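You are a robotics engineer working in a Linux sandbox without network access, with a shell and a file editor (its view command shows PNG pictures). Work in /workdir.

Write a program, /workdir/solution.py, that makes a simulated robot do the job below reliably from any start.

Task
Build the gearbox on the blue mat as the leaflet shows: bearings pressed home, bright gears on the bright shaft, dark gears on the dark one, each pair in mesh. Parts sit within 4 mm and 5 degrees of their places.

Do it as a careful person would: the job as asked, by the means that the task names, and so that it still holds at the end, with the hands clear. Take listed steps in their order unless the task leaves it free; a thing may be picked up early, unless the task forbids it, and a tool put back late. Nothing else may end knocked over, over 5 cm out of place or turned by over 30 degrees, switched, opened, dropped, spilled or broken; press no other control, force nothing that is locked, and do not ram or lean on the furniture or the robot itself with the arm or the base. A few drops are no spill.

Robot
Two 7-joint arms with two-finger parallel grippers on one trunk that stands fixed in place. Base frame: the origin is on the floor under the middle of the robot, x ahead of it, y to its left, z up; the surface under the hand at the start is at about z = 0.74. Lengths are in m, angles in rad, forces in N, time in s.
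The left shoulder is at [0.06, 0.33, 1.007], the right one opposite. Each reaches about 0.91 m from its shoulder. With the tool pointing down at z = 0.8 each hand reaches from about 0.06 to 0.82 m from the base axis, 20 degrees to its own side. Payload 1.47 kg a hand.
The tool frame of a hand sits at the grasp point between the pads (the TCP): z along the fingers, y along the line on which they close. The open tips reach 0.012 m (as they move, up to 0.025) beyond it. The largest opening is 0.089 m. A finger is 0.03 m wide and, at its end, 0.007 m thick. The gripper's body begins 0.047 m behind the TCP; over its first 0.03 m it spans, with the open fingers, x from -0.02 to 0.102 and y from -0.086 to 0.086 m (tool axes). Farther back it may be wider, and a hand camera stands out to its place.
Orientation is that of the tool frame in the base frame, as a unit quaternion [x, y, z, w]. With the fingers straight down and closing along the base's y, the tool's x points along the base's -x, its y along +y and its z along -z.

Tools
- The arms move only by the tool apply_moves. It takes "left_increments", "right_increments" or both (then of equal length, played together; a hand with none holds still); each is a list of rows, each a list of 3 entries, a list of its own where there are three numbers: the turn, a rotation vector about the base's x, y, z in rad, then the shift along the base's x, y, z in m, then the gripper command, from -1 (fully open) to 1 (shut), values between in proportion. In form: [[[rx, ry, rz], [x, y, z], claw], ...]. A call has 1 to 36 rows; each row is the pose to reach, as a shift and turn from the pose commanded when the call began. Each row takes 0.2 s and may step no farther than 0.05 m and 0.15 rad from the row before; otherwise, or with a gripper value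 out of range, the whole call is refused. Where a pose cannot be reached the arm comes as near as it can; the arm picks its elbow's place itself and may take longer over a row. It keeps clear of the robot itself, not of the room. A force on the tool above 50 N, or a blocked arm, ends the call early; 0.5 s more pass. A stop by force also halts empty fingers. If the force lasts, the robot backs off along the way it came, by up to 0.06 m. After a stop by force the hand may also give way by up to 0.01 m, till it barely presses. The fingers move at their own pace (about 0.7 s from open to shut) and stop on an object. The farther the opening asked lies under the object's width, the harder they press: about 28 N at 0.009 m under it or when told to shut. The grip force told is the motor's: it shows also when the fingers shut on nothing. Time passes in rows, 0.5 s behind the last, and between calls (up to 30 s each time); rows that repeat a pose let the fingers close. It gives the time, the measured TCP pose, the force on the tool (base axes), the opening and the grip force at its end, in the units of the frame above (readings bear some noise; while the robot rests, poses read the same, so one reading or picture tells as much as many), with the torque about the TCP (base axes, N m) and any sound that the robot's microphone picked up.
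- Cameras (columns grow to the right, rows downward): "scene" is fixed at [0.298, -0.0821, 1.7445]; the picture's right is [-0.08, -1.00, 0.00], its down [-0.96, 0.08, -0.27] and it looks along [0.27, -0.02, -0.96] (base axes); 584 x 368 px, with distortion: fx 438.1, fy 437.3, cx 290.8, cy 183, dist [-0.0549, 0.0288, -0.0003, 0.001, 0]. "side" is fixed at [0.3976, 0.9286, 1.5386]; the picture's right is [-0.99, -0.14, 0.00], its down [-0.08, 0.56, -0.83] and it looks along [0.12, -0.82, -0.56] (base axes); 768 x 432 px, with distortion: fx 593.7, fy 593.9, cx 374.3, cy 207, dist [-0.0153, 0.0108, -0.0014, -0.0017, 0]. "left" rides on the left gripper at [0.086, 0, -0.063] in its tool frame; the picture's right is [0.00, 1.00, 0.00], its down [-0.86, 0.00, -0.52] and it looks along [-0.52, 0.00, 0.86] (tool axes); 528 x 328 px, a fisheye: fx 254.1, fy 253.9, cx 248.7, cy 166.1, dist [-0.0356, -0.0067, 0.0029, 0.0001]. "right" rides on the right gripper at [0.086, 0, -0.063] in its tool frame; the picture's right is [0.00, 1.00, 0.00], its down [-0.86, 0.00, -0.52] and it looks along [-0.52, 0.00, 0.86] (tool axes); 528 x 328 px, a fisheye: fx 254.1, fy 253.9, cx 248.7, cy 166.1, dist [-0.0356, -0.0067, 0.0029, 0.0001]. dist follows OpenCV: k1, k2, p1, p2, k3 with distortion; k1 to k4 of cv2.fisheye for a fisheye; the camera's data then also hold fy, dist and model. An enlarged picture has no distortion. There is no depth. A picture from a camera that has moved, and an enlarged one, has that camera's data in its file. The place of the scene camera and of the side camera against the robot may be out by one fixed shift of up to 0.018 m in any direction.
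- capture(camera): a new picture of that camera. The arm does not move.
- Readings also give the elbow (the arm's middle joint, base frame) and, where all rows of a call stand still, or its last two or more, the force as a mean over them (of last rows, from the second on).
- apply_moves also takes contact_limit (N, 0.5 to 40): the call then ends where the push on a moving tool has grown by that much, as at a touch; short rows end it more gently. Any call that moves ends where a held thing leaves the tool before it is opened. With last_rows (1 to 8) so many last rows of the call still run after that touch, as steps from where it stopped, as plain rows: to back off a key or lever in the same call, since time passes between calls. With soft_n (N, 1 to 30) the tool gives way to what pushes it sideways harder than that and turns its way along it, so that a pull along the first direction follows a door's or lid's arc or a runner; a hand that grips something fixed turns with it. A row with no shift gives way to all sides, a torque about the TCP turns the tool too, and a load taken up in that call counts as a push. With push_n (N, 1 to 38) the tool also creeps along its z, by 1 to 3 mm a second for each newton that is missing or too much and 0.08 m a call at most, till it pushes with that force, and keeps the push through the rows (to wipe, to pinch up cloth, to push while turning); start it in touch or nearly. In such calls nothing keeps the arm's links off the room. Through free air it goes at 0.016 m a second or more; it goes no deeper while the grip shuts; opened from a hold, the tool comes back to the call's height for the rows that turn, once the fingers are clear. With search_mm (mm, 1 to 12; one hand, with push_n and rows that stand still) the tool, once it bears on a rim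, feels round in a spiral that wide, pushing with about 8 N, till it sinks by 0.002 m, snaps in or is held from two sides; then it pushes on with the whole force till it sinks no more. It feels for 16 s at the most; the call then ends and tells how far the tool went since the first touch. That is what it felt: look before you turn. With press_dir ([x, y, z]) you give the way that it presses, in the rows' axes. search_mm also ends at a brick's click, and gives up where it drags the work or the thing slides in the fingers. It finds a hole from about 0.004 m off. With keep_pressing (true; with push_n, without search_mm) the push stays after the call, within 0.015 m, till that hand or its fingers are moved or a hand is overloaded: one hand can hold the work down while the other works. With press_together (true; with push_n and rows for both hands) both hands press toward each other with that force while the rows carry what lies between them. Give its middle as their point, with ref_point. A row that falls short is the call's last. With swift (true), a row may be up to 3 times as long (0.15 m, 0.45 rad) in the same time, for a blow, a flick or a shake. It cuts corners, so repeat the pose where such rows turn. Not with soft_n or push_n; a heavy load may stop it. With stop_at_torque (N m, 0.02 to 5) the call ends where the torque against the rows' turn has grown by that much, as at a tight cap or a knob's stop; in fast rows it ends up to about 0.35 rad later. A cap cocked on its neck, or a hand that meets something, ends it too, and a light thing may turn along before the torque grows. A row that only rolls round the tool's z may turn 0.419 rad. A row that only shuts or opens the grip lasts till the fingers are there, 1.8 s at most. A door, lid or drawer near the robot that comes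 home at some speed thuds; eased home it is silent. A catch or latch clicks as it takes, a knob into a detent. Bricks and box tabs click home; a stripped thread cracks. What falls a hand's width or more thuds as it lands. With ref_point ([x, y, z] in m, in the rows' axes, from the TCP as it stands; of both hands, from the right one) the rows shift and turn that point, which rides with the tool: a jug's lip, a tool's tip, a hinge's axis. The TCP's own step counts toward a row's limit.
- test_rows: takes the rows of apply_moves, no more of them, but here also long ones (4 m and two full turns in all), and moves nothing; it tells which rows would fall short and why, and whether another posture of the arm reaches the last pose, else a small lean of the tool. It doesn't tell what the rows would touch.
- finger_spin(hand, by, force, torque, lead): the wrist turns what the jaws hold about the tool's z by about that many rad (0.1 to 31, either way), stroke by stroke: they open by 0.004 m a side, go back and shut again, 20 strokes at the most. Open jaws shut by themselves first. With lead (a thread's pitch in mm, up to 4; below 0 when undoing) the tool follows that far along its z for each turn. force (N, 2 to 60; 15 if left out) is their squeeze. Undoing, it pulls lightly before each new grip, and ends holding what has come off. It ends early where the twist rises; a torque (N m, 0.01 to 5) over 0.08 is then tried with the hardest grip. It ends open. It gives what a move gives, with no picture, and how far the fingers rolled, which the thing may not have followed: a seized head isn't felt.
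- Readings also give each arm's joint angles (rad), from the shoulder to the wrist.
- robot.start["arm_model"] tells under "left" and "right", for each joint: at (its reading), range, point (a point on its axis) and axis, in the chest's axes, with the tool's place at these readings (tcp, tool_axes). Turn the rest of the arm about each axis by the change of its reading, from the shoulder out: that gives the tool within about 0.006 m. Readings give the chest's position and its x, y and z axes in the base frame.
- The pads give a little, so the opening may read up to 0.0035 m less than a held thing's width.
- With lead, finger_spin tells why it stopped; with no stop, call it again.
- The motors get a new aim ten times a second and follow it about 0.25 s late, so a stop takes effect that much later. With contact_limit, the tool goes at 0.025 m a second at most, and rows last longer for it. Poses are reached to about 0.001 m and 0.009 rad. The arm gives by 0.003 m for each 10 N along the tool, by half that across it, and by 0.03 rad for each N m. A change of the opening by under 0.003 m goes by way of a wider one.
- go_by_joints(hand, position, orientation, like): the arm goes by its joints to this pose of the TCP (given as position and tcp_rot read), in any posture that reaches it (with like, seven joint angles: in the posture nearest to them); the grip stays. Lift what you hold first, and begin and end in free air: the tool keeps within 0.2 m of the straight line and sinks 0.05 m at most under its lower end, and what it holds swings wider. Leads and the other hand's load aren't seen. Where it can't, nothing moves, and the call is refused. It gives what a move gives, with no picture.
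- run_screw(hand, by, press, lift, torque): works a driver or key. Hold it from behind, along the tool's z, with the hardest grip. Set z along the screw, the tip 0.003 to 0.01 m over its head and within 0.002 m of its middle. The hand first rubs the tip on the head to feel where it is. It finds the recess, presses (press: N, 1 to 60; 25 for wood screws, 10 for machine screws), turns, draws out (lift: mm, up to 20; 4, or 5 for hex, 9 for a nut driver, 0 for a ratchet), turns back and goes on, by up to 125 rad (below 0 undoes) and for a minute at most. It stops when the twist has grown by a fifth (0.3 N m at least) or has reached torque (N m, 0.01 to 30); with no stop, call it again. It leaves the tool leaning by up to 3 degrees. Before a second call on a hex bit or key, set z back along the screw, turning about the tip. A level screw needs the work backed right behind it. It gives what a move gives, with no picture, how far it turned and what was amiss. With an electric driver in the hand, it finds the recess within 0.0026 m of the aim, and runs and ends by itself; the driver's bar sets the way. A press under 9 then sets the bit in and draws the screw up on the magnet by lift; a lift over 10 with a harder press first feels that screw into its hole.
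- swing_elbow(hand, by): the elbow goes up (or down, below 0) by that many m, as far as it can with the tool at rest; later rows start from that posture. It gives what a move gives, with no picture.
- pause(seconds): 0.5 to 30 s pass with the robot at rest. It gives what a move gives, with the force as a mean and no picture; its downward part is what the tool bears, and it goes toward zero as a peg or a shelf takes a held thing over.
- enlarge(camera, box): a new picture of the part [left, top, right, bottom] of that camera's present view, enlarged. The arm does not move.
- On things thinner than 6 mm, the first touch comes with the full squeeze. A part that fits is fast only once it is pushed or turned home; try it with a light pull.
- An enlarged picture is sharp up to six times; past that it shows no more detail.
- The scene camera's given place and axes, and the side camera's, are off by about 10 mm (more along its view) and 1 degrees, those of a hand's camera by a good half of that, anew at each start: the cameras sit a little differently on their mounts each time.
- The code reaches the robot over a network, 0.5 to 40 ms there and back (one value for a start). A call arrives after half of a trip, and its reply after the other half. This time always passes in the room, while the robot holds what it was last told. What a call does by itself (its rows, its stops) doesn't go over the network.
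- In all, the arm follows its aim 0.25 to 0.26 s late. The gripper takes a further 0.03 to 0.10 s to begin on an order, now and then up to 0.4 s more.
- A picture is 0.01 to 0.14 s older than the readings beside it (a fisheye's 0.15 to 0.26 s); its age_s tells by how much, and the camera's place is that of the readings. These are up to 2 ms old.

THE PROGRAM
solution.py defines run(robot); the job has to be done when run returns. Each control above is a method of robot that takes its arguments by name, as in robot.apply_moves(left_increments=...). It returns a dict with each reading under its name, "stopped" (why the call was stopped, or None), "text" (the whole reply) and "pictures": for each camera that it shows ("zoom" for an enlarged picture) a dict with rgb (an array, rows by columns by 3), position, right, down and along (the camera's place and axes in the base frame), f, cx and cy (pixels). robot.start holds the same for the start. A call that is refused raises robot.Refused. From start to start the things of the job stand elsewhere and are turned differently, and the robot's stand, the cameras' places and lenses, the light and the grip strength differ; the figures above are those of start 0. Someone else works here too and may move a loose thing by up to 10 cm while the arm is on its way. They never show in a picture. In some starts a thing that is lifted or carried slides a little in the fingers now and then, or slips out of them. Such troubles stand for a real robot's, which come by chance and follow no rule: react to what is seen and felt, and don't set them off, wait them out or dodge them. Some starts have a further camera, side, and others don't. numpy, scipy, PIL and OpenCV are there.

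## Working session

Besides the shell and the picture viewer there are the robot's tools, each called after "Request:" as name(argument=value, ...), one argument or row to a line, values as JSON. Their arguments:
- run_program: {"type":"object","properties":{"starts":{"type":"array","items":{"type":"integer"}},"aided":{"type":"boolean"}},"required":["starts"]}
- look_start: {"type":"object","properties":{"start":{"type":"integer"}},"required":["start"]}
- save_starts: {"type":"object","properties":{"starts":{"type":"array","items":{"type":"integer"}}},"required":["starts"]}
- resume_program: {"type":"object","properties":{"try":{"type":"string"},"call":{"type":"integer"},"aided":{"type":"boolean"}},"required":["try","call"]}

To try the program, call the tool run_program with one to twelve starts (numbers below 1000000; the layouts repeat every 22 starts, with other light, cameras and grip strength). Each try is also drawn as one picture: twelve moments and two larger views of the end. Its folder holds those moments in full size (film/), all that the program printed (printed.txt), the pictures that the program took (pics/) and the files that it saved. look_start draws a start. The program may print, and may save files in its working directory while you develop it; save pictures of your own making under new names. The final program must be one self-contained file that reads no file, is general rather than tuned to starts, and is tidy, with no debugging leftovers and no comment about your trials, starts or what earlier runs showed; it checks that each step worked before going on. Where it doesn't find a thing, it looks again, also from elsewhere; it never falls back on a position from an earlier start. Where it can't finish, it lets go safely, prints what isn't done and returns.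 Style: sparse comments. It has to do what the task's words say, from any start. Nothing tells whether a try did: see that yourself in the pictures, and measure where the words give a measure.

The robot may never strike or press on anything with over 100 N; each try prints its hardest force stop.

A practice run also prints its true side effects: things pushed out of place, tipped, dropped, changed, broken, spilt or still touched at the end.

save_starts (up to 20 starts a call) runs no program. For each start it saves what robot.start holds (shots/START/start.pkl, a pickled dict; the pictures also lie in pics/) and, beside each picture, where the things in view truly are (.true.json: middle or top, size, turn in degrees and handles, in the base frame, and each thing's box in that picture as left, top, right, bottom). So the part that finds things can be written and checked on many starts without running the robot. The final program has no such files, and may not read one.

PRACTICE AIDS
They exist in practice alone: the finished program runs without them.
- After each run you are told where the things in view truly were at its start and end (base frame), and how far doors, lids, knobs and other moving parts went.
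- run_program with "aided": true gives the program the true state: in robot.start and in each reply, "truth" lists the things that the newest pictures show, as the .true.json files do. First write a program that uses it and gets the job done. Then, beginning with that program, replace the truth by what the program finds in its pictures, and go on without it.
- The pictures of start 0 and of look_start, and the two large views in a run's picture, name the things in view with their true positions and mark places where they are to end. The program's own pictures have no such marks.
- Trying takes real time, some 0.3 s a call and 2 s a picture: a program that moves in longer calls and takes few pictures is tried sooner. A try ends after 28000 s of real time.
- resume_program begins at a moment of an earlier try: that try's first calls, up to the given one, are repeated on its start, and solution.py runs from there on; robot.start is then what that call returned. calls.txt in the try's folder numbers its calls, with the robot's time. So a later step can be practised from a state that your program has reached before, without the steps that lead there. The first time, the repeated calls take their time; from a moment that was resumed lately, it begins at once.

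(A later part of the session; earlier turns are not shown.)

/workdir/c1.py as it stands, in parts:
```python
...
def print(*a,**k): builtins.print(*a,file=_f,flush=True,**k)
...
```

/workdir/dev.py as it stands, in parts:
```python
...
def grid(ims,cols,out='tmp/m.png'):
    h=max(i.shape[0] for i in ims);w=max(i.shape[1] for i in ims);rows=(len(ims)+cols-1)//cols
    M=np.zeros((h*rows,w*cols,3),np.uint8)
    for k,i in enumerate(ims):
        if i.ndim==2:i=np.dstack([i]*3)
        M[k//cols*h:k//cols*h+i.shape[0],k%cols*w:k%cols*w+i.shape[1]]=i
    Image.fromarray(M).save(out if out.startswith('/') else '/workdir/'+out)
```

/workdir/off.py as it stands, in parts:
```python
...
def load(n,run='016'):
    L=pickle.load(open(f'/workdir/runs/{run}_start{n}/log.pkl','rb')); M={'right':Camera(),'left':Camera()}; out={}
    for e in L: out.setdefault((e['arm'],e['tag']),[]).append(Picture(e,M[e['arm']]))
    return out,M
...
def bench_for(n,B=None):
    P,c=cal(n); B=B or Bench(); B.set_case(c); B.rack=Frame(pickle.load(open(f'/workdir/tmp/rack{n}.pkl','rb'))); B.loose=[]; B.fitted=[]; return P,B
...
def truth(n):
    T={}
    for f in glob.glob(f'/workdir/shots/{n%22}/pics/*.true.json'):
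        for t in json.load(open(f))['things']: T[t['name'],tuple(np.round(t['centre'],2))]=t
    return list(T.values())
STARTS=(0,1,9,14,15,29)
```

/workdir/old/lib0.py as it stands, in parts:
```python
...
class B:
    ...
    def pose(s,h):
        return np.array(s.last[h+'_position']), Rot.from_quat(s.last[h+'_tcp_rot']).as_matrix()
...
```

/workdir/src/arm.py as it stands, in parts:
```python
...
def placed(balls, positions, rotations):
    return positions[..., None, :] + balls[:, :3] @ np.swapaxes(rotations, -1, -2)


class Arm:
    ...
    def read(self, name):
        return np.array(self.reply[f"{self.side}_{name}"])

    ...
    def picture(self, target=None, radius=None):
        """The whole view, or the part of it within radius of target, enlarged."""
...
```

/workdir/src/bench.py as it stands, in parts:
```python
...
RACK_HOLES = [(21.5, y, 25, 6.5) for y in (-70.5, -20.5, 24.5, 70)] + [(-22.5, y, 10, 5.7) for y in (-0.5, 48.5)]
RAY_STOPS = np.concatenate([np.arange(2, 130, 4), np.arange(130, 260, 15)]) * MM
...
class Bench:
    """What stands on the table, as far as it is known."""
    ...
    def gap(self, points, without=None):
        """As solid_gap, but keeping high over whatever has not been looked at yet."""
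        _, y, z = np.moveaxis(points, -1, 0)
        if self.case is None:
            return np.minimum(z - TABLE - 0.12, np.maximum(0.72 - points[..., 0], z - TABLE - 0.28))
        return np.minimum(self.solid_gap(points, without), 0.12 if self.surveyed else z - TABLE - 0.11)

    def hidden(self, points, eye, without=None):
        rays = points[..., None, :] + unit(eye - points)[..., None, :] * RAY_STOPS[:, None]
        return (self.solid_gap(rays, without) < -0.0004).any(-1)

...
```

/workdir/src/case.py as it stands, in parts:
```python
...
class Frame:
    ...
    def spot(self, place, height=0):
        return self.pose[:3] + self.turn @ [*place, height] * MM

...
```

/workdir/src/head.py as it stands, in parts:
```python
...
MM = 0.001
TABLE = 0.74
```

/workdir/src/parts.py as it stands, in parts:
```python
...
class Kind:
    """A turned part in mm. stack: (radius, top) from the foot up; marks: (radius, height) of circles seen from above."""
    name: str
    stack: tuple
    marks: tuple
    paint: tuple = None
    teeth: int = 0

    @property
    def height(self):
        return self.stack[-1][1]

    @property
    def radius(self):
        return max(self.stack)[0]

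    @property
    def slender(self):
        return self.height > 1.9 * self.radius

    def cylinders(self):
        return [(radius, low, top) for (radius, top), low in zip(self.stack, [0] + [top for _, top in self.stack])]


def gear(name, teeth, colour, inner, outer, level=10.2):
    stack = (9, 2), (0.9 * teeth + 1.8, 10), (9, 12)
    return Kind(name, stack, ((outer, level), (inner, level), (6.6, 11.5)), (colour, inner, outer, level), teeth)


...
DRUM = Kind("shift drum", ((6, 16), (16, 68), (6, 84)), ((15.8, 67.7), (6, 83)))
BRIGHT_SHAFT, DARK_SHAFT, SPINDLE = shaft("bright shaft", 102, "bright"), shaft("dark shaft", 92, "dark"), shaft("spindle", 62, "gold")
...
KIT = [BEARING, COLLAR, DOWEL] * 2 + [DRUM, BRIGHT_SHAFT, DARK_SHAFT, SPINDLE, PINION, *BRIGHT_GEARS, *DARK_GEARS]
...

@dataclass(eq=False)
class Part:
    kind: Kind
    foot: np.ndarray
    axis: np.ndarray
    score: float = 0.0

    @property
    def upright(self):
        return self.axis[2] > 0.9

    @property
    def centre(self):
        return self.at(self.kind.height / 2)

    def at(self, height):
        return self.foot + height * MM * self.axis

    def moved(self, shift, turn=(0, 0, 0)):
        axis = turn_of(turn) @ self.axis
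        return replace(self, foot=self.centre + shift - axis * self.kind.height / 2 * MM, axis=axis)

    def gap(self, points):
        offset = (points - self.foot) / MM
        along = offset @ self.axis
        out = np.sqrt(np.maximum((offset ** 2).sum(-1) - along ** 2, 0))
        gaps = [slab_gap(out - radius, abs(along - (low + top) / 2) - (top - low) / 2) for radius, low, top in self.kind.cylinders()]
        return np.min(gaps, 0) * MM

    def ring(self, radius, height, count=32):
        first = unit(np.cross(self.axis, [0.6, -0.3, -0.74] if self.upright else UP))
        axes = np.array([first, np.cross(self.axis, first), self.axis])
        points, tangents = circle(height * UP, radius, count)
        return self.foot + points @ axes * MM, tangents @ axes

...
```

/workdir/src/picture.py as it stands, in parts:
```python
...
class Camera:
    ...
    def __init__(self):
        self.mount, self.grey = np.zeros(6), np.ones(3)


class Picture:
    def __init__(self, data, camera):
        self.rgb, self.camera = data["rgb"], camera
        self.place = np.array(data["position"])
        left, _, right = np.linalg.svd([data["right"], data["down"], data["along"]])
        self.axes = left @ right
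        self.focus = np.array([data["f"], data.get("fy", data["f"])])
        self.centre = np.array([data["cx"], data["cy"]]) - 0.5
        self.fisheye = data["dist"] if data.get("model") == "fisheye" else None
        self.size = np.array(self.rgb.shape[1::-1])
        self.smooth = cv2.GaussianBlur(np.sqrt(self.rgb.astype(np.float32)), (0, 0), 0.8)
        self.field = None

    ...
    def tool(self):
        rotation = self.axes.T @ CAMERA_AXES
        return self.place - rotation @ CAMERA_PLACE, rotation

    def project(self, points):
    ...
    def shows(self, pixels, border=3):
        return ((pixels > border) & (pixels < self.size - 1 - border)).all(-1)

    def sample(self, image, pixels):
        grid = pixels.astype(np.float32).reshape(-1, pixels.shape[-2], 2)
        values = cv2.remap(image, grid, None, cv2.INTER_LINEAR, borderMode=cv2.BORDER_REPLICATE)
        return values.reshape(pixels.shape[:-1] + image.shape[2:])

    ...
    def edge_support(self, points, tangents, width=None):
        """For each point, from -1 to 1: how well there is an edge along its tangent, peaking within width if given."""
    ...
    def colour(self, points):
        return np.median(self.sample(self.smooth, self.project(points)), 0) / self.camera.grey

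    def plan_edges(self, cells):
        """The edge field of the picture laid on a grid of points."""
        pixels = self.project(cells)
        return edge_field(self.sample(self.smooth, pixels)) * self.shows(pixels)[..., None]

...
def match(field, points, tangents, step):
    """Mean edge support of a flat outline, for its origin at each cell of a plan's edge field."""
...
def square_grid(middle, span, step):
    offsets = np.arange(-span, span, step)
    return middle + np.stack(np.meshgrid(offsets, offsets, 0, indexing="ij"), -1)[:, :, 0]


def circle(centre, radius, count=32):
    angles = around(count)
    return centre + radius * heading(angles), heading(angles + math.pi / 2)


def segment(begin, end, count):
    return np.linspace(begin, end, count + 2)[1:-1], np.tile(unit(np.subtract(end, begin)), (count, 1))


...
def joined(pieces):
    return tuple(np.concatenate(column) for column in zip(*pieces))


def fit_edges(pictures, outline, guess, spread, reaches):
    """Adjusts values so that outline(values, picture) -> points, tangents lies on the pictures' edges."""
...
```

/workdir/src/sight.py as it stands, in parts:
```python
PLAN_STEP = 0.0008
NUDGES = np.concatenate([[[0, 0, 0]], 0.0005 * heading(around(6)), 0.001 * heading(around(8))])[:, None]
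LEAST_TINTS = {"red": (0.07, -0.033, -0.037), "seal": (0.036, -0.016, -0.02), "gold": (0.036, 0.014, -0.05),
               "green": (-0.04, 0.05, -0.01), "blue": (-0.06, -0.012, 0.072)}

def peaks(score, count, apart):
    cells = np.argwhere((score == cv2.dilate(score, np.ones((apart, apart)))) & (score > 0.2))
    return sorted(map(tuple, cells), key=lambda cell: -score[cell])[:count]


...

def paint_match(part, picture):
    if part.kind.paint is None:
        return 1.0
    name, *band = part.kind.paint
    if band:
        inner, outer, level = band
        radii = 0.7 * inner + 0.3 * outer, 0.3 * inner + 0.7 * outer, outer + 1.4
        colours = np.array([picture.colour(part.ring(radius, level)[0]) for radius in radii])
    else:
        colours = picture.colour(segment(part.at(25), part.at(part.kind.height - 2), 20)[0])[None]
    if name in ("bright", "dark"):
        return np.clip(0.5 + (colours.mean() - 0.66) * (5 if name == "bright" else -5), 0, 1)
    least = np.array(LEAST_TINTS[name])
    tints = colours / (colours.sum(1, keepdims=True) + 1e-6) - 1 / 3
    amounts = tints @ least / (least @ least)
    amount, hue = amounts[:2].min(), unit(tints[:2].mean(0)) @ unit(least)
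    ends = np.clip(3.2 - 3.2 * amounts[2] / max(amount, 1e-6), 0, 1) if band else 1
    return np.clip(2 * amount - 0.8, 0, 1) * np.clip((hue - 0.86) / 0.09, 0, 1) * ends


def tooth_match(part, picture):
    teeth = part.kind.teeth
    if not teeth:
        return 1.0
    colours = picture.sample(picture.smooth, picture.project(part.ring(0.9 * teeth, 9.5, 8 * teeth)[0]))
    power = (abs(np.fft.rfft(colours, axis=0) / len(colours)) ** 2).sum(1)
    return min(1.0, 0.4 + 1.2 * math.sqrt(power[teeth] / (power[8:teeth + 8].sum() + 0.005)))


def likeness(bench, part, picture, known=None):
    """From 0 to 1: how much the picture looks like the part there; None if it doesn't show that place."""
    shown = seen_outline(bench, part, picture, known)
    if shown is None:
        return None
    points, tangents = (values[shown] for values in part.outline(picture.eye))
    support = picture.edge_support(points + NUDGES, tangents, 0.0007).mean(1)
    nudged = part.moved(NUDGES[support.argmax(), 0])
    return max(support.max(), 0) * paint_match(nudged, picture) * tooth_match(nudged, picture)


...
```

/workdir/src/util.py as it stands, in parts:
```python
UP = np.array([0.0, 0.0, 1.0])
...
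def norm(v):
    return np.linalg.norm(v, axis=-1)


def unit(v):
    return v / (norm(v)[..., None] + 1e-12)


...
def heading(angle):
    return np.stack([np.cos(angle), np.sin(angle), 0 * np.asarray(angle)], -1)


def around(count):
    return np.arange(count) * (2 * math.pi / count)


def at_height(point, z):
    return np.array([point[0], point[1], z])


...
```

View /workdir/tmp/m.png

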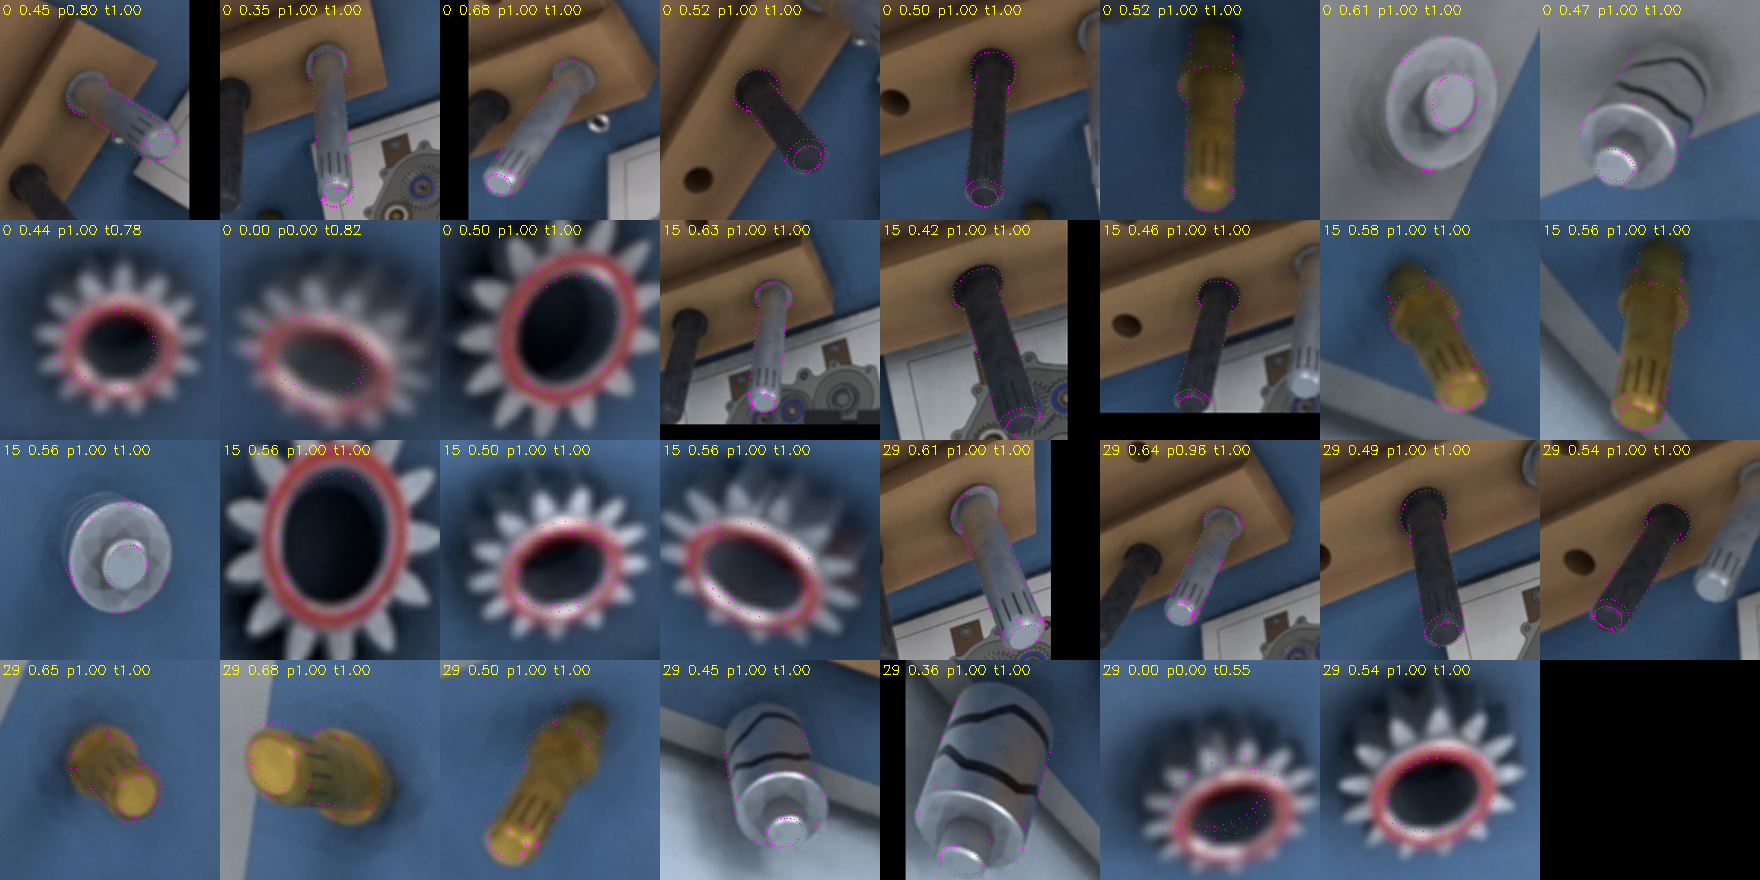

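```bash
cd /workdir; python - <<'E'
s=open('src/picture.py').read()
s=s.replace('''    def __init__(self, data, camera):
        self.rgb, self.camera = data["rgb"], camera
''','''    def __init__(self, data, camera, opening=0.0):
        self.rgb, self.camera, self.opening = data["rgb"], camera, opening
''')
s=s.replace('''    def sample(''','''    def past_fingers(self, points):
        position, rotation = self.tool()
        eye, local = (self.eye - position) @ rotation, (points - position) @ rotation
        clear = True
        for face in (0.015, -0.015):
            share = np.minimum((eye[0] - face) / np.maximum(eye[0] - local[..., :1], 1e-6), 1)
            x, y, z = np.moveaxis(eye + share * (local - eye), -1, 0)
            clear &= (x > 0.016) | (z > 0.028) | ((abs(y) < self.opening / 2) & (z > -0.04))
        return clear

    def sample(''')
open('src/picture.py','w').write(s)

s=open('src/parts.py').read()
s=s.replace('''@dataclass(eq=False)
class Part:
    kind: Kind
    foot: np.ndarray
    axis: np.ndarray
    score: float = 0.0
''','''@dataclass(eq=False)
class Part:
    kind: Kind
    foot: np.ndarray
    axis: np.ndarray
    sights: tuple = ()

    @property
    def score(self):
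        return np.mean([score for score, _ in self.sights])

    @property
    def sure(self):
        enough = 1 if self.kind.paint and not self.kind.slender and self.score > 0.45 else 2
        return len(self.sights) >= enough and self.score > 0.33
''')
s=s.replace('''    def gap(self, points):
        offset''','''    def carried(self, position, rotation):
        return Part(self.kind, position + rotation @ self.foot, rotation @ self.axis)

    def relative(self, position, rotation):
        return Part(self.kind, (self.foot - position) @ rotation, self.axis @ rotation)

    def gap(self, points):
        offset''')
s=s.replace('first = unit(np.cross(self.axis, [0.6, -0.3, -0.74] if self.upright else UP))','first = unit(np.cross(self.axis, [0.0, 1.0, 0.0] if abs(self.axis[2]) > 0.7 else UP))')
s=s.replace('return self.axis[2] > 0.9','return self.axis[2] > 0.8')
open('src/parts.py','w').write(s)

s=open('src/bench.py').read()
s=s.replace('''        _, y, z = np.moveaxis(points, -1, 0)
        if self.case is None:
            return np.minimum(z - TABLE - 0.12, np.maximum(0.72 - points[..., 0], z - TABLE - 0.28))
''','''        x, y, z = np.moveaxis(points, -1, 0)
        if self.case is None:
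            return np.min([z - TABLE - 0.12, y + 0.47, np.maximum(0.73 - x, z - TABLE - 0.28)], 0)
''')
open('src/bench.py','w').write(s)

s=open('src/sight.py').read()
a=s.index('def peaks'); b=s.index('def paint_match'); c=s.index('def likeness')
s=s[:a].rstrip()+'''
SLIDE_FLAT = np.array([[0.003, 0, 0, 0, 0, 0], [0, 0.003, 0, 0, 0, 0]])
SLIDE_AND_SPIN = np.array([*SLIDE_FLAT, [0, 0, 0, 0, 0, 0.06]])


def peaks(score, count):
    cells = np.argwhere((score == cv2.dilate(score, np.ones((9, 9)))) & (score > 0.2))
    return sorted(map(tuple, cells), key=lambda cell: -score[cell])[:count]


def ground(bench, picture, step):
    """A grid over what a picture shows, laid on whatever a part could stand on; and where one could."""
    middle = at_height(picture.middle(), bench.case.pose[2])
    cells = square_grid(middle, min(0.2, 0.7 * norm(middle - picture.eye) * picture.size[0] / picture.focus[0]), step)
    support = cv2.resize(bench.support(cells[1::3, 1::3]), cells.shape[:2], interpolation=cv2.INTER_NEAREST)
    return cells + np.nan_to_num(support)[..., None] * MM * UP, np.isfinite(support)


def standing_guesses(bench, picture, kinds):
    feet, possible = ground(bench, picture, PLAN_STEP)
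    fields, guesses = {}, []
    for kind in kinds:
        if kind in (BRIGHT_SHAFT, DARK_SHAFT, SPINDLE):
            guesses += [Part(kind, place.foot, UP) for place in bench.rack_places(kind)]
        level = kind.marks[0][1]
        if round(level / 3) not in fields:
            fields[round(level / 3)] = picture.plan_edges(feet + level * MM * UP)
        rings = joined([circle(0, radius * MM, 64) for radius, height in kind.marks if abs(height - level) < 2])
        score = match(fields[round(level / 3)], *rings, PLAN_STEP) * possible
        guesses += [Part(kind, feet[cell].copy(), UP) for cell in peaks(score, 4)]
    return guesses


def lying(kind, place, yaw):
    slope = 2.5 / (kind.height - 23) if kind.stack[1:2] == ((9, 23),) else 0
    axis = unit(heading(yaw) - slope * UP)
    lift = kind.radius - slope * (kind.height / 2 - 23)
    return Part(kind, place + (lift * UP - kind.height / 2 * axis) * MM, axis)


def lying_guesses(bench, picture, kinds):
    guesses = []
    for kind in kinds:
        step = 1.6 * PLAN_STEP if kind.height > 40 else PLAN_STEP
        places, possible = ground(bench, picture, step)
        field = cv2.GaussianBlur(picture.plan_edges(places + kind.radius * MM * UP), (0, 0), 1.0)
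        best, yaws = np.zeros(possible.shape, np.float32), np.zeros(possible.shape)
        for yaw in np.arange(0, math.pi, 0.08 if kind.height > 40 else 0.2):
            points, tangents = lying(kind, np.zeros(3), yaw).outline(UP)
            level = abs(tangents[:, 2]) < 0.7
            score = match(field, points[level], unit(tangents[level] * [1, 1, 0]), step) * possible
            yaws[score > best], best = yaw, np.maximum(best, score)
        guesses += [lying(kind, places[cell], yaws[cell] + flip) for cell in peaks(best, 3) for flip in (0, math.pi)]
    return guesses


def seen_outline(bench, part, picture, known=None):
    """Which points of the part's outline the picture shows; None if too few."""
    points = part.outline(picture.eye)[0]
    shown = picture.shows(picture.project(points)) & picture.past_fingers(points)
    if shown.mean() < 0.4 or not picture.shows(picture.project(part.at(part.kind.height))):
        return None
    rays = points[:, None] + unit(picture.eye - points)[:, None] * RAY_STOPS[:24, None]
    facing = part.gap(rays).min(1) > -0.0004
    shown &= facing & ~bench.hidden(points, picture.eye, known)
    return shown if shown.sum() > 0.55 * facing.sum() else None


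'''+s[b:c]+'''def sighted(bench, part, picture, known=None, span=0.004, freedoms=None):
    """The part fitted to one picture near where it is thought to be, with its score from 0 to 1; None if not shown."""
    shown = seen_outline(bench, part, picture, known)
    if shown is None:
        return None
    if freedoms is None:
        freedoms = SLIDE_FLAT if part.upright else SLIDE_AND_SPIN

    def outline(placed):
        return [values[shown] for values in placed.outline(picture.eye)]

    def changed(amounts):
        change = amounts @ freedoms
        return part.moved(change[:3], change[3:])

    if span:
        shifts = square_grid(0, span, 0.0008).reshape(-1, 3)[:, :2] @ unit(freedoms[:2, :3])
        points, tangents = outline(part)
        support = picture.edge_support(points[::2] + shifts[:, None], tangents[::2], 0.0009).mean(1)
        part = part.moved(shifts[support.argmax()])
    scale = picture.focus[0] / norm(picture.eye - part.centre)
    reaches = [max(1.5, width * scale) for width in ((0.001, 0.0006) if part.upright else (0.0025, 0.0012, 0.0007))]
    part = changed(fit_edges([picture], lambda amounts, _: outline(changed(amounts)), np.zeros(len(freedoms)), np.ones(len(freedoms)), reaches))
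    score = max(picture.edge_support(*outline(part), 0.0007).mean(), 0) * paint_match(part, picture) * tooth_match(part, picture)
    return replace(part, sights=((score, picture.eye),))


def fair_sight(part, picture):
    sight = picture.eye - part.centre
    return norm(sight) < 0.52 and unit(sight)[2] > 0.6


def clashes(part, other):
    balls = part.balls()
    return (other.gap(balls[:, :3]) - balls[:, 3]).min() < -0.003


def recheck(bench, picture):
    """Corrects the known loose parts by a picture, and forgets those that it shows are not there."""
    for part in sorted(bench.loose, key=lambda each: each.score):
        found = sighted(bench, part, picture, part) if fair_sight(part, picture) else None
        if found is None:
            continue
        if found.score < (0.15 if part.sure else 0.24):
            bench.loose.remove(part)
            continue
        if norm(picture.eye - part.centre) < 1.2 * min(norm(eye - part.centre) for _, eye in part.sights) + 0.05:
            part.foot, part.axis = found.foot, found.axis
        part.sights += found.sights


def discover(bench, picture, guesses):
    """Adds the guesses that a picture bears out, in place of weaker ones at the same spot."""
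    found = []
    for guess in guesses:
        rivals = [part for part in bench.loose if clashes(guess, part)]
        if any(part.score > 0.6 or (part.kind == guess.kind and part.axis @ guess.axis > 0.9) for part in rivals):
            continue
        if fair_sight(guess, picture) and paint_match(guess, picture) > 0.15:
            found.append(sighted(bench, guess, picture, next(iter(rivals), None), 0.007 if guess.kind.height > 40 else 0))
    for part in sorted((each for each in found if each and each.score > 0.33), key=lambda each: -each.score):
        rivals = [other for other in bench.loose if clashes(part, other)]
        if all(part.score > other.score + 0.1 * other.sure for other in rivals) and not any(clashes(part, other) for other in bench.fitted):
            if rivals or seen_outline(bench, part, picture) is not None:
                bench.loose = [other for other in bench.loose if other not in rivals] + [part]
'''
s=s.replace('''NUDGES = np.concatenate([[[0, 0, 0]], 0.0005 * heading(around(6)), 0.001 * heading(around(8))])[:, None]
''','')
open('src/sight.py','w').write(s)
s=open('src/bench.py').read()
s+='''
    def rack_places(self, kind):
        return [Part(kind, self.rack.spot((x, y), top - 20), UP) for x, y, top, _ in RACK_HOLES if top > 20 and self.rack]
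'''
open('src/bench.py','w').write(s)
E
sed -i 's/guesses += \[Part(kind, place.foot, UP) for place in bench.rack_places(kind)\]/guesses += bench.rack_places(kind)/' src/sight.py
cat >> off.py <<'E'
def short(g): return g.kind.name.replace('bright','b').replace('dark','d').replace(' gear','').replace(' ','')+('' if g.upright else '~')
E
cat > tmp/t.py <<'E'
exec(open('/workdir/off.py').read())
B=Bench(); kinds=list(dict.fromkeys(KIT))
for n in [int(a) for a in sys.argv[1:]] or STARTS:
    P,B=bench_for(n,B); T=truth(n); ps=P['right','case']+P['right','tile']; t=time.time()
    for p in ps: recheck(B,p); discover(B,p,standing_guesses(B,p,kinds))
    t1=time.time()
    if n==9:
        for p in ps: discover(B,p,lying_guesses(B,p,[DRUM]))
    def err(g):
        d=min(T,key=lambda x:norm(np.array(x['centre'])-g.centre)); e=norm((np.array(d['centre'])-g.centre)[:2])*1e3
        return '' if e<1.8 and d['name'].split()[-1]==g.kind.name.split()[-1] else f'({e:.0f})'
    left=list(KIT); [left.remove(g.kind) for g in B.loose if g.kind in left]
    print(n,len(B.loose),round(t1-t),round(time.time()-t1),' '.join(f"{short(g)}:{g.score:.2f}x{len(g.sights)}{'' if g.sure else '?'}{err(g)}" for g in sorted(B.loose,key=lambda g:-g.score)),'missing',[k.name for k in left])
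    pickle.dump([(g.kind.name,g.foot,g.axis,g.score) for g in B.loose],open(f'/workdir/tmp/loose{n}.pkl','wb'))
E
( ulimit -v 3000000; timeout 500 python -u tmp/t.py 2>&1 | cut -c1-600 )
```

```text
0 25 25 0 kickpinion:0.98x1 dred:0.94x2 bblue:0.94x2 dyellow:0.85x2 collar:0.84x5(3) collar:0.84x2 bgreen:0.83x2 dgreen:0.80x2 byellow:0.78x2 bearing:0.75x2(152) dowel:0.71x3(2) dblue:0.68x3 shiftdrum:0.58x2 bshaft:0.57x3(3) dowel:0.53x1?(47) dshaft:0.52x2(2) dowel:0.50x2(57) dowel:0.49x2(55) dowel:0.48x1?(49) bred:0.43x5(2) bshaft:0.42x1?(19) bshaft:0.35x1?(40) bshaft:0.34x1?(44) shiftdrum:0.33x1?(130) dowel:0.32x2?(36) missing ['bearing', 'spindle']
1 26 19 0 collar:0.96x5 collar:0.95x3 bearing:0.93x1(65) dyellow:0.93x2 bblue:0.91x2 dblue:0.88x3 dgreen:0.85x2 dowel:0.83x2(69) dred:0.81x2 byellow:0.80x1 bearing:0.79x1(139) bgreen:0.78x2 dowel:0.69x2 bshaft:0.66x2 bred:0.64x3 spindle:0.57x2 shiftdrum:0.56x2(2) dshaft:0.55x2 dowel:0.54x2(58) dowel:0.50x1?(21) dowel:0.41x1?(98) dshaft:0.39x1?(47) dowel:0.38x1?(38) shiftdrum:0.38x1?(32) shiftdrum:0.34x2(25) shiftdrum:0.33x1?(25) missing ['kick pinion']
9 31 20 19 collar:0.97x2 collar:0.96x2 dyellow:0.95x2(2) dgreen:0.93x4 bblue:0.92x3 bearing:0.89x1(114) dred:0.88x1 bearing:0.88x2(82) dblue:0.85x2 kickpinion:0.82x1(82) bgreen:0.77x1(2) dowel:0.76x3 byellow:0.70x1 dowel:0.66x2 bshaft:0.65x2 spindle:0.63x1? bred:0.60x4 dshaft:0.52x2 shiftdrum~:0.49x1?(2) dowel:0.47x1?(48) dowel:0.41x1?(52) dowel:0.41x1?(49) bshaft:0.39x1?(14) spindle:0.37x1?(56) shiftdrum:0.37x1?(44) shiftdrum:0.36x1?(103) spindle:0.35x1?(55) dowel:0.35x2(85) shiftdrum:0.34x1?(49) shiftdrum:0.34x1?(43) spindle:0.34x1?(78) missing []
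14 28 23 0 collar:0.96x2 bblue:0.95x1 dgreen:0.91x2 collar:0.90x2 bearing:0.89x5(128) dblue:0.89x1 bgreen:0.87x3 dyellow:0.85x2 dred:0.85x3 bearing:0.85x3(60) kickpinion:0.78x2(108) dowel:0.73x5 dowel:0.72x3(2) byellow:0.70x3 shiftdrum:0.70x1? bred:0.62x1 bshaft:0.59x3 spindle:0.57x2 dowel:0.51x2(57) dshaft:0.51x2(2) shiftdrum:0.48x1?(24) bshaft:0.46x1?(53) dowel:0.44x1?(47) bshaft:0.43x1?(16) shiftdrum:0.36x1?(127) dowel:0.36x1?(37) shiftdrum:0.36x1?(41) dowel:0.34x2(39) missing []
15 26 20 0 dyellow:0.97x2(2) collar:0.95x6(2) collar:0.91x6 dblue:0.89x2(2) kickpinion:0.88x5 dgreen:0.87x2 bblue:0.87x2 bearing:0.80x2(133) byellow:0.79x2 bearing:0.78x3(138) dowel:0.77x6(53) bgreen:0.75x2(3) dred:0.74x1 dowel:0.68x5 spindle:0.58x2 shiftdrum:0.57x1? bred:0.51x7 dowel:0.49x2(54) dowel:0.48x1?(55) shiftdrum:0.47x1?(64) bshaft:0.46x1?(27) dshaft:0.45x1? shiftdrum:0.39x1?(42) bshaft:0.35x1?(44) shiftdrum:0.35x1?(117) bshaft:0.34x1?(39) missing []
29 28 19 0 dyellow:0.95x2(3) collar:0.94x5(3) collar:0.93x2 dblue:0.92x1(3) bearing:0.89x4(61) bblue:0.88x2 dgreen:0.86x4(2) kickpinion:0.82x1(98) dowel:0.79x5(2) bgreen:0.77x2 byellow:0.67x1 bshaft:0.66x2 spindle:0.64x3(2) dowel:0.60x2 dred:0.59x1 bred:0.53x1 dshaft:0.51x2 dowel:0.48x1?(49) dowel:0.47x1?(49) shiftdrum:0.47x2(3) dowel:0.46x1?(161) bshaft:0.44x1?(12) bshaft:0.43x1?(45) shiftdrum:0.40x1?(39) dowel:0.38x2(78) shiftdrum:0.37x1?(158) bshaft:0.35x1?(85) spindle:0.35x1?(56) missing ['bearing']
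```

```bash
cd /workdir; cat >> off.py <<'E'
def crop(B,p,part,txt,half=None,n=180,known=None):
    q=p.project(part.centre); s=(half or max(part.kind.height*0.6,part.kind.radius*1.5))*MM*p.focus[0]/norm(p.eye-part.centre); h=n//2; k=h/s
    im=cv2.warpAffine(p.rgb,np.array([[k,0,h-k*q[0]],[0,k,h-k*q[1]]]),(n,n),flags=cv2.INTER_CUBIC)
    sh=seen_outline(B,part,p,known); pts=part.outline(p.eye)[0]
    for u in (p.project(pts if sh is None else pts[sh])-q)*k+h:
        if (0<u).all() and (u<n-1).all(): im[int(round(u[1])),int(round(u[0]))]=(255,0,255)
    cv2.putText(im,txt,(2,12),0,0.4,(255,255,0)); return im
KIND={k.name:k for k in KIT}
E
cat > tmp/v.py <<'E'
exec(open('/workdir/off.py').read())
B=Bench(); ims=[]
for n in (0,1,14,29):
    P,B=bench_for(n,B); ps=P['right','tile']+P['right','case']
    for name,foot,axis,sc in pickle.load(open(f'/workdir/tmp/loose{n}.pkl','rb')):
        k=KIND[name]
        if k in(DOWEL,DRUM,BRIGHT_SHAFT,SPINDLE,DARK_SHAFT):
            g=Part(k,foot,axis); r=[(s,p) for p in ps if (s:=sighted(B,g,p,span=0))]
            if not r: continue
            s,p=max(r,key=lambda a:a[0].score); r0,h=k.marks[0]; c=p.colour(s.ring({DOWEL:4.1,DRUM:13}.get(k,2.5),h+(k is DOWEL))[0])
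            ims.append(crop(B,p,s,f'{n} {short(g)[:6]} {s.score:.2f} {c.mean():.2f} {100*(c[0]-c[2])/c.sum():.0f}'))
grid(ims,10)
E
timeout 200 python tmp/v.py
```

```text
(no output)
```

View /workdir/tmp/m.png

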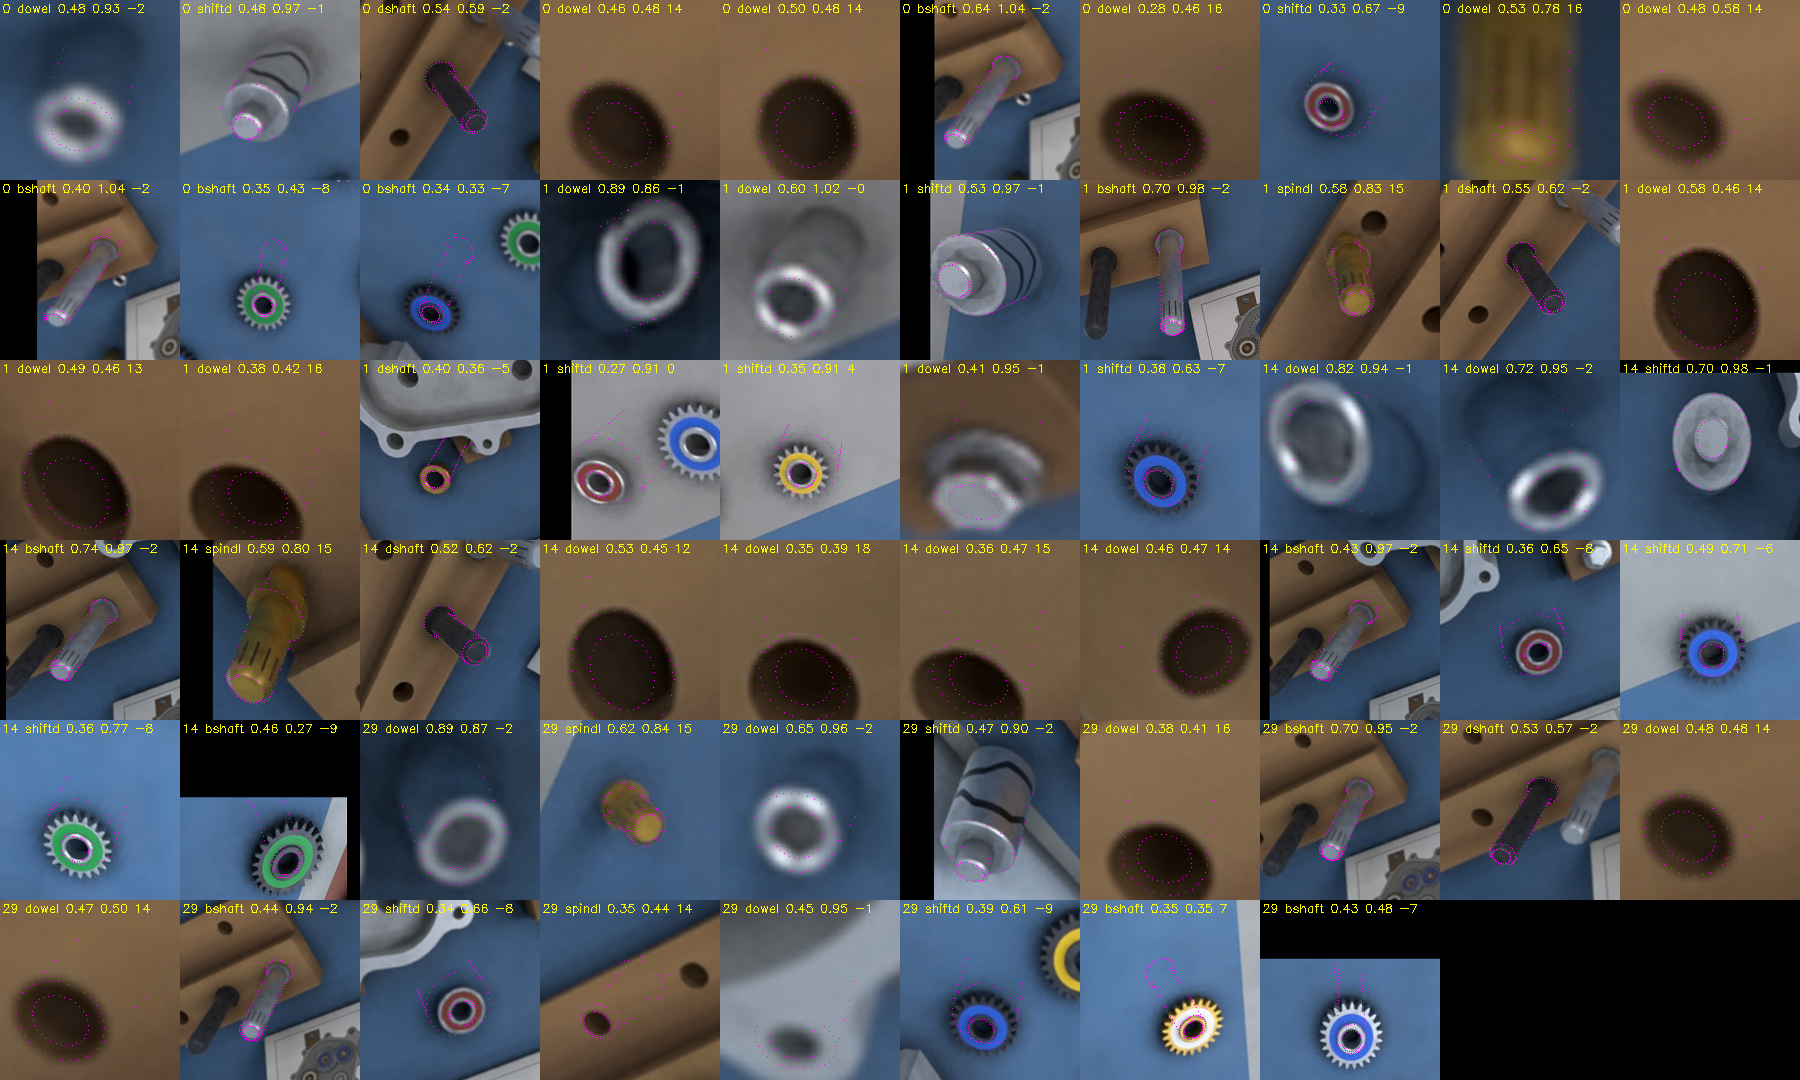

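```bash
cd /workdir; python - <<'E'
s=open('src/parts.py').read()
s=s.replace('''    """A turned part in mm. stack: (radius, top) from the foot up; marks: (radius, height) of circles seen from above."""
    name: str
    stack: tuple
    marks: tuple
    paint: tuple = None
    teeth: int = 0
''','''    """A turned part, in mm."""
    name: str
    stack: tuple  # (radius, top) of its cylinders from the foot up
    marks: tuple  # (radius, height) of the edges seen from above
    colour: str
    paint: tuple  # (radius, height) of circles of that colour; a third one lies just outside it
    holds: tuple  # (radius, height of the finger tips) of the ways to hold it, the best first
    teeth: int = 0
''')
a=s.index('def gear('); b=s.index('KIT = ')
s=s[:a]+'''def band(inner, outer, level):
    return (0.7 * inner + 0.3 * outer, level), (0.3 * inner + 0.7 * outer, level), (outer + 1.4, level)


def gear(name, teeth, colour, inner, outer, level=10.2):
    tip = 0.9 * teeth + 1.8
    return Kind(name, ((9, 2), (tip, 10), (9, 12)), ((outer, level), (inner, level), (6.6, 11.5)), colour,
                band(inner, outer, level), ((tip - 0.2, 2.5), (tip - 0.2, 4), (tip - 0.2, 5.5)), teeth)


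def shaft(name, length, colour):
    return Kind(name, ((6, 20), (9, 23), (6.5, length)), ((4.6, length), (6.5, length - 1.7), (9, 23)), colour,
                ((2.5, length),), ((6.5, length - 24), (6.5, length - 14)))


BEARING = Kind("bearing", ((14, 10),), ((11.8, 10), (8, 10), (14, 9.5), (5.9, 9.5)), "seal", band(8, 11.8, 10), ((14, 4.5), (14, 5.5)))
COLLAR = Kind("collar", ((11, 9),), ((11, 8.6), (6.6, 8.6)), "gold", band(6.6, 11, 9), ((11, 2.5), (11, 4.5)))
DOWEL = Kind("dowel", ((5, 20),), ((5, 19), (3.2, 19)), "steel", ((4.1, 19.7),), ((5, 11), (5, 14)))
DRUM = Kind("shift drum", ((6, 16), (16, 68), (6, 84)), ((15.8, 67.7), (6, 83)), "steel", ((3, 84), (13.5, 68)),
            ((16, 50), (16, 59), (6, 71)))
BRIGHT_SHAFT, DARK_SHAFT, SPINDLE = shaft("bright shaft", 102, "steel"), shaft("dark shaft", 92, "dark"), shaft("spindle", 62, "gold")
PINION = replace(gear("kick pinion", 22, "gold", 9.7, 15.7), paint=band(6.6, 9.3, 12))
BRIGHT_GEARS = (gear("bright red gear", 13, "seal", 7.2, 8.8, 12), gear("bright yellow gear", 17, "gold", 9, 12.8),
                gear("bright green gear", 20, "green", 9.2, 14.2), gear("bright blue gear", 23, "blue", 9.9, 15.6))
DARK_GEARS = (gear("dark red gear", 31, "red", 14.4, 20.1), gear("dark yellow gear", 27, "gold", 12.4, 18.1),
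              gear("dark green gear", 24, "green", 11, 16.5), gear("dark blue gear", 21, "blue", 9.3, 15.1))
'''+s[b:]
s=s.replace("1 if self.kind.paint and not self.kind.slender and","1 if not self.kind.slender and")
open('src/parts.py','w').write(s)
s=open('src/sight.py').read()
a=s.index('def paint_match'); b=s.index('def tooth_match')
s=s[:a]+'''def ramp(value, low, high):
    return float(np.clip((value - low) / (high - low), 0, 1))


def paint_match(part, picture):
    kind = part.kind
    if part.upright or not kind.slender:
        colours = np.array([picture.colour(part.ring(*circle)[0]) for circle in kind.paint])
    else:
        colours = picture.colour(segment(part.at(0.25 * kind.height), part.at(0.85 * kind.height), 20)[0] + 0.004 * UP)[None]
    levels, tints = colours[:2].mean(1), colours / (colours.sum(1, keepdims=True) + 1e-6) - 1 / 3
    if kind.colour not in LEAST_TINTS:
        shade = ramp(levels.min(), 0.62, 0.8) if kind.colour == "steel" else ramp(levels[0], 0.82, 0.7) * ramp(levels[0], 0.3, 0.42)
        return shade * ramp(norm(tints).max(), 0.05, 0.03)
    least = np.array(LEAST_TINTS[kind.colour])
    amounts = tints @ least / (least @ least)
    ends = ramp(amounts[2] / max(amounts[:2].min(), 1e-6), 1, 0.7) if len(amounts) > 2 else ramp(levels[0], 0.45, 0.6)
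    return ramp(amounts[:2].min(), 0.4, 0.9) * ramp(unit(tints[:2].mean(0)) @ unit(least), 0.86, 0.95) * ends


'''+s[b:]
s=s.replace('''            guesses += bench.rack_places(kind)
''','''            guesses += bench.rack_places(kind)
        if kind in (BRIGHT_SHAFT, DARK_SHAFT):
            continue
''')
s=s.replace("part.ring(*circle)[0]) for circle in","part.ring(*ring)[0]) for ring in")
open('src/sight.py','w').write(s)
E
( ulimit -v 3000000; timeout 500 python -u tmp/t.py 2>&1 | sed -E 's/ [a-z]+:0\.[6-9][0-9]x[0-9]\??(\([0-9]+\))?//g' | cut -c1-600 )
```

```text
0 16 14 0 shiftdrum:0.58x2 dshaft:0.52x2(2) bred:0.43x5(2) missing ['bearing', 'dowel', 'spindle']
1 19 10 0 spindle:0.57x2 shiftdrum:0.56x2(2) dshaft:0.55x2 dowel:0.41x1?(98) missing ['kick pinion']
9 20 10 13 dshaft:0.52x2 shiftdrum~:0.49x1?(2) dowel:0.41x1?(52) missing []
14 19 9 0 spindle:0.57x2 dshaft:0.51x2(2) missing []
15 18 12 0 spindle:0.58x2 shiftdrum:0.57x1? bred:0.51x7 dshaft:0.45x1? missing ['bright shaft']
29 19 11 0 dred:0.59x1 bred:0.53x1 dshaft:0.51x2 shiftdrum:0.47x2(3) dowel:0.46x1?(161) missing ['bearing']
```

```bash
cd /workdir; cat > tmp/v.py <<'E'
exec(open('/workdir/off.py').read())
B=Bench(); ims=[]
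for n,k,f in ((0,SPINDLE,(.824,-.385,.7407)),(0,DOWEL,(.752,-.327,.7407)),(15,BRIGHT_SHAFT,(.787,-.204,.7445))):
    P,B=bench_for(n,B); g=Part(k,np.array(f),UP)
    for p in P['right','case']+P['right','tile']:
        if not p.shows(p.project(g.centre)): continue
        s=sighted(B,g,p,span=0.008); G=standing_guesses(B,p,[k])
        print(n,k.name,fair_sight(g,p),s and (round(s.score,2),round(paint_match(s,p),2),s.foot*1e3),[((x.foot-g.foot)*1e3).round() for x in G if norm(x.foot-g.foot)<0.05])
        ims.append(crop(B,p,s or g,str(n),n=240))
grid(ims,7)
E
timeout 200 python tmp/v.py
```

```text
0 spindle True None []
0 spindle True (0.5, 1.0, array([ 822.47, -383.5 ,  740.7 ])) []
0 dowel True None []
0 dowel True (0.12, 0.71, array([ 760.6 , -321.14,  740.7 ])) []
0 dowel True (0.04, 0.24, array([ 750.73, -332.03,  740.7 ])) []
0 dowel True (0.35, 1.0, array([ 754.21, -324.34,  740.7 ])) []
15 bright shaft True None [array([  1., -47.,  -0.]), array([ 2., -2., -0.])]
15 bright shaft True None [array([  1., -47.,  -0.]), array([ 2., -2., -0.])]
```

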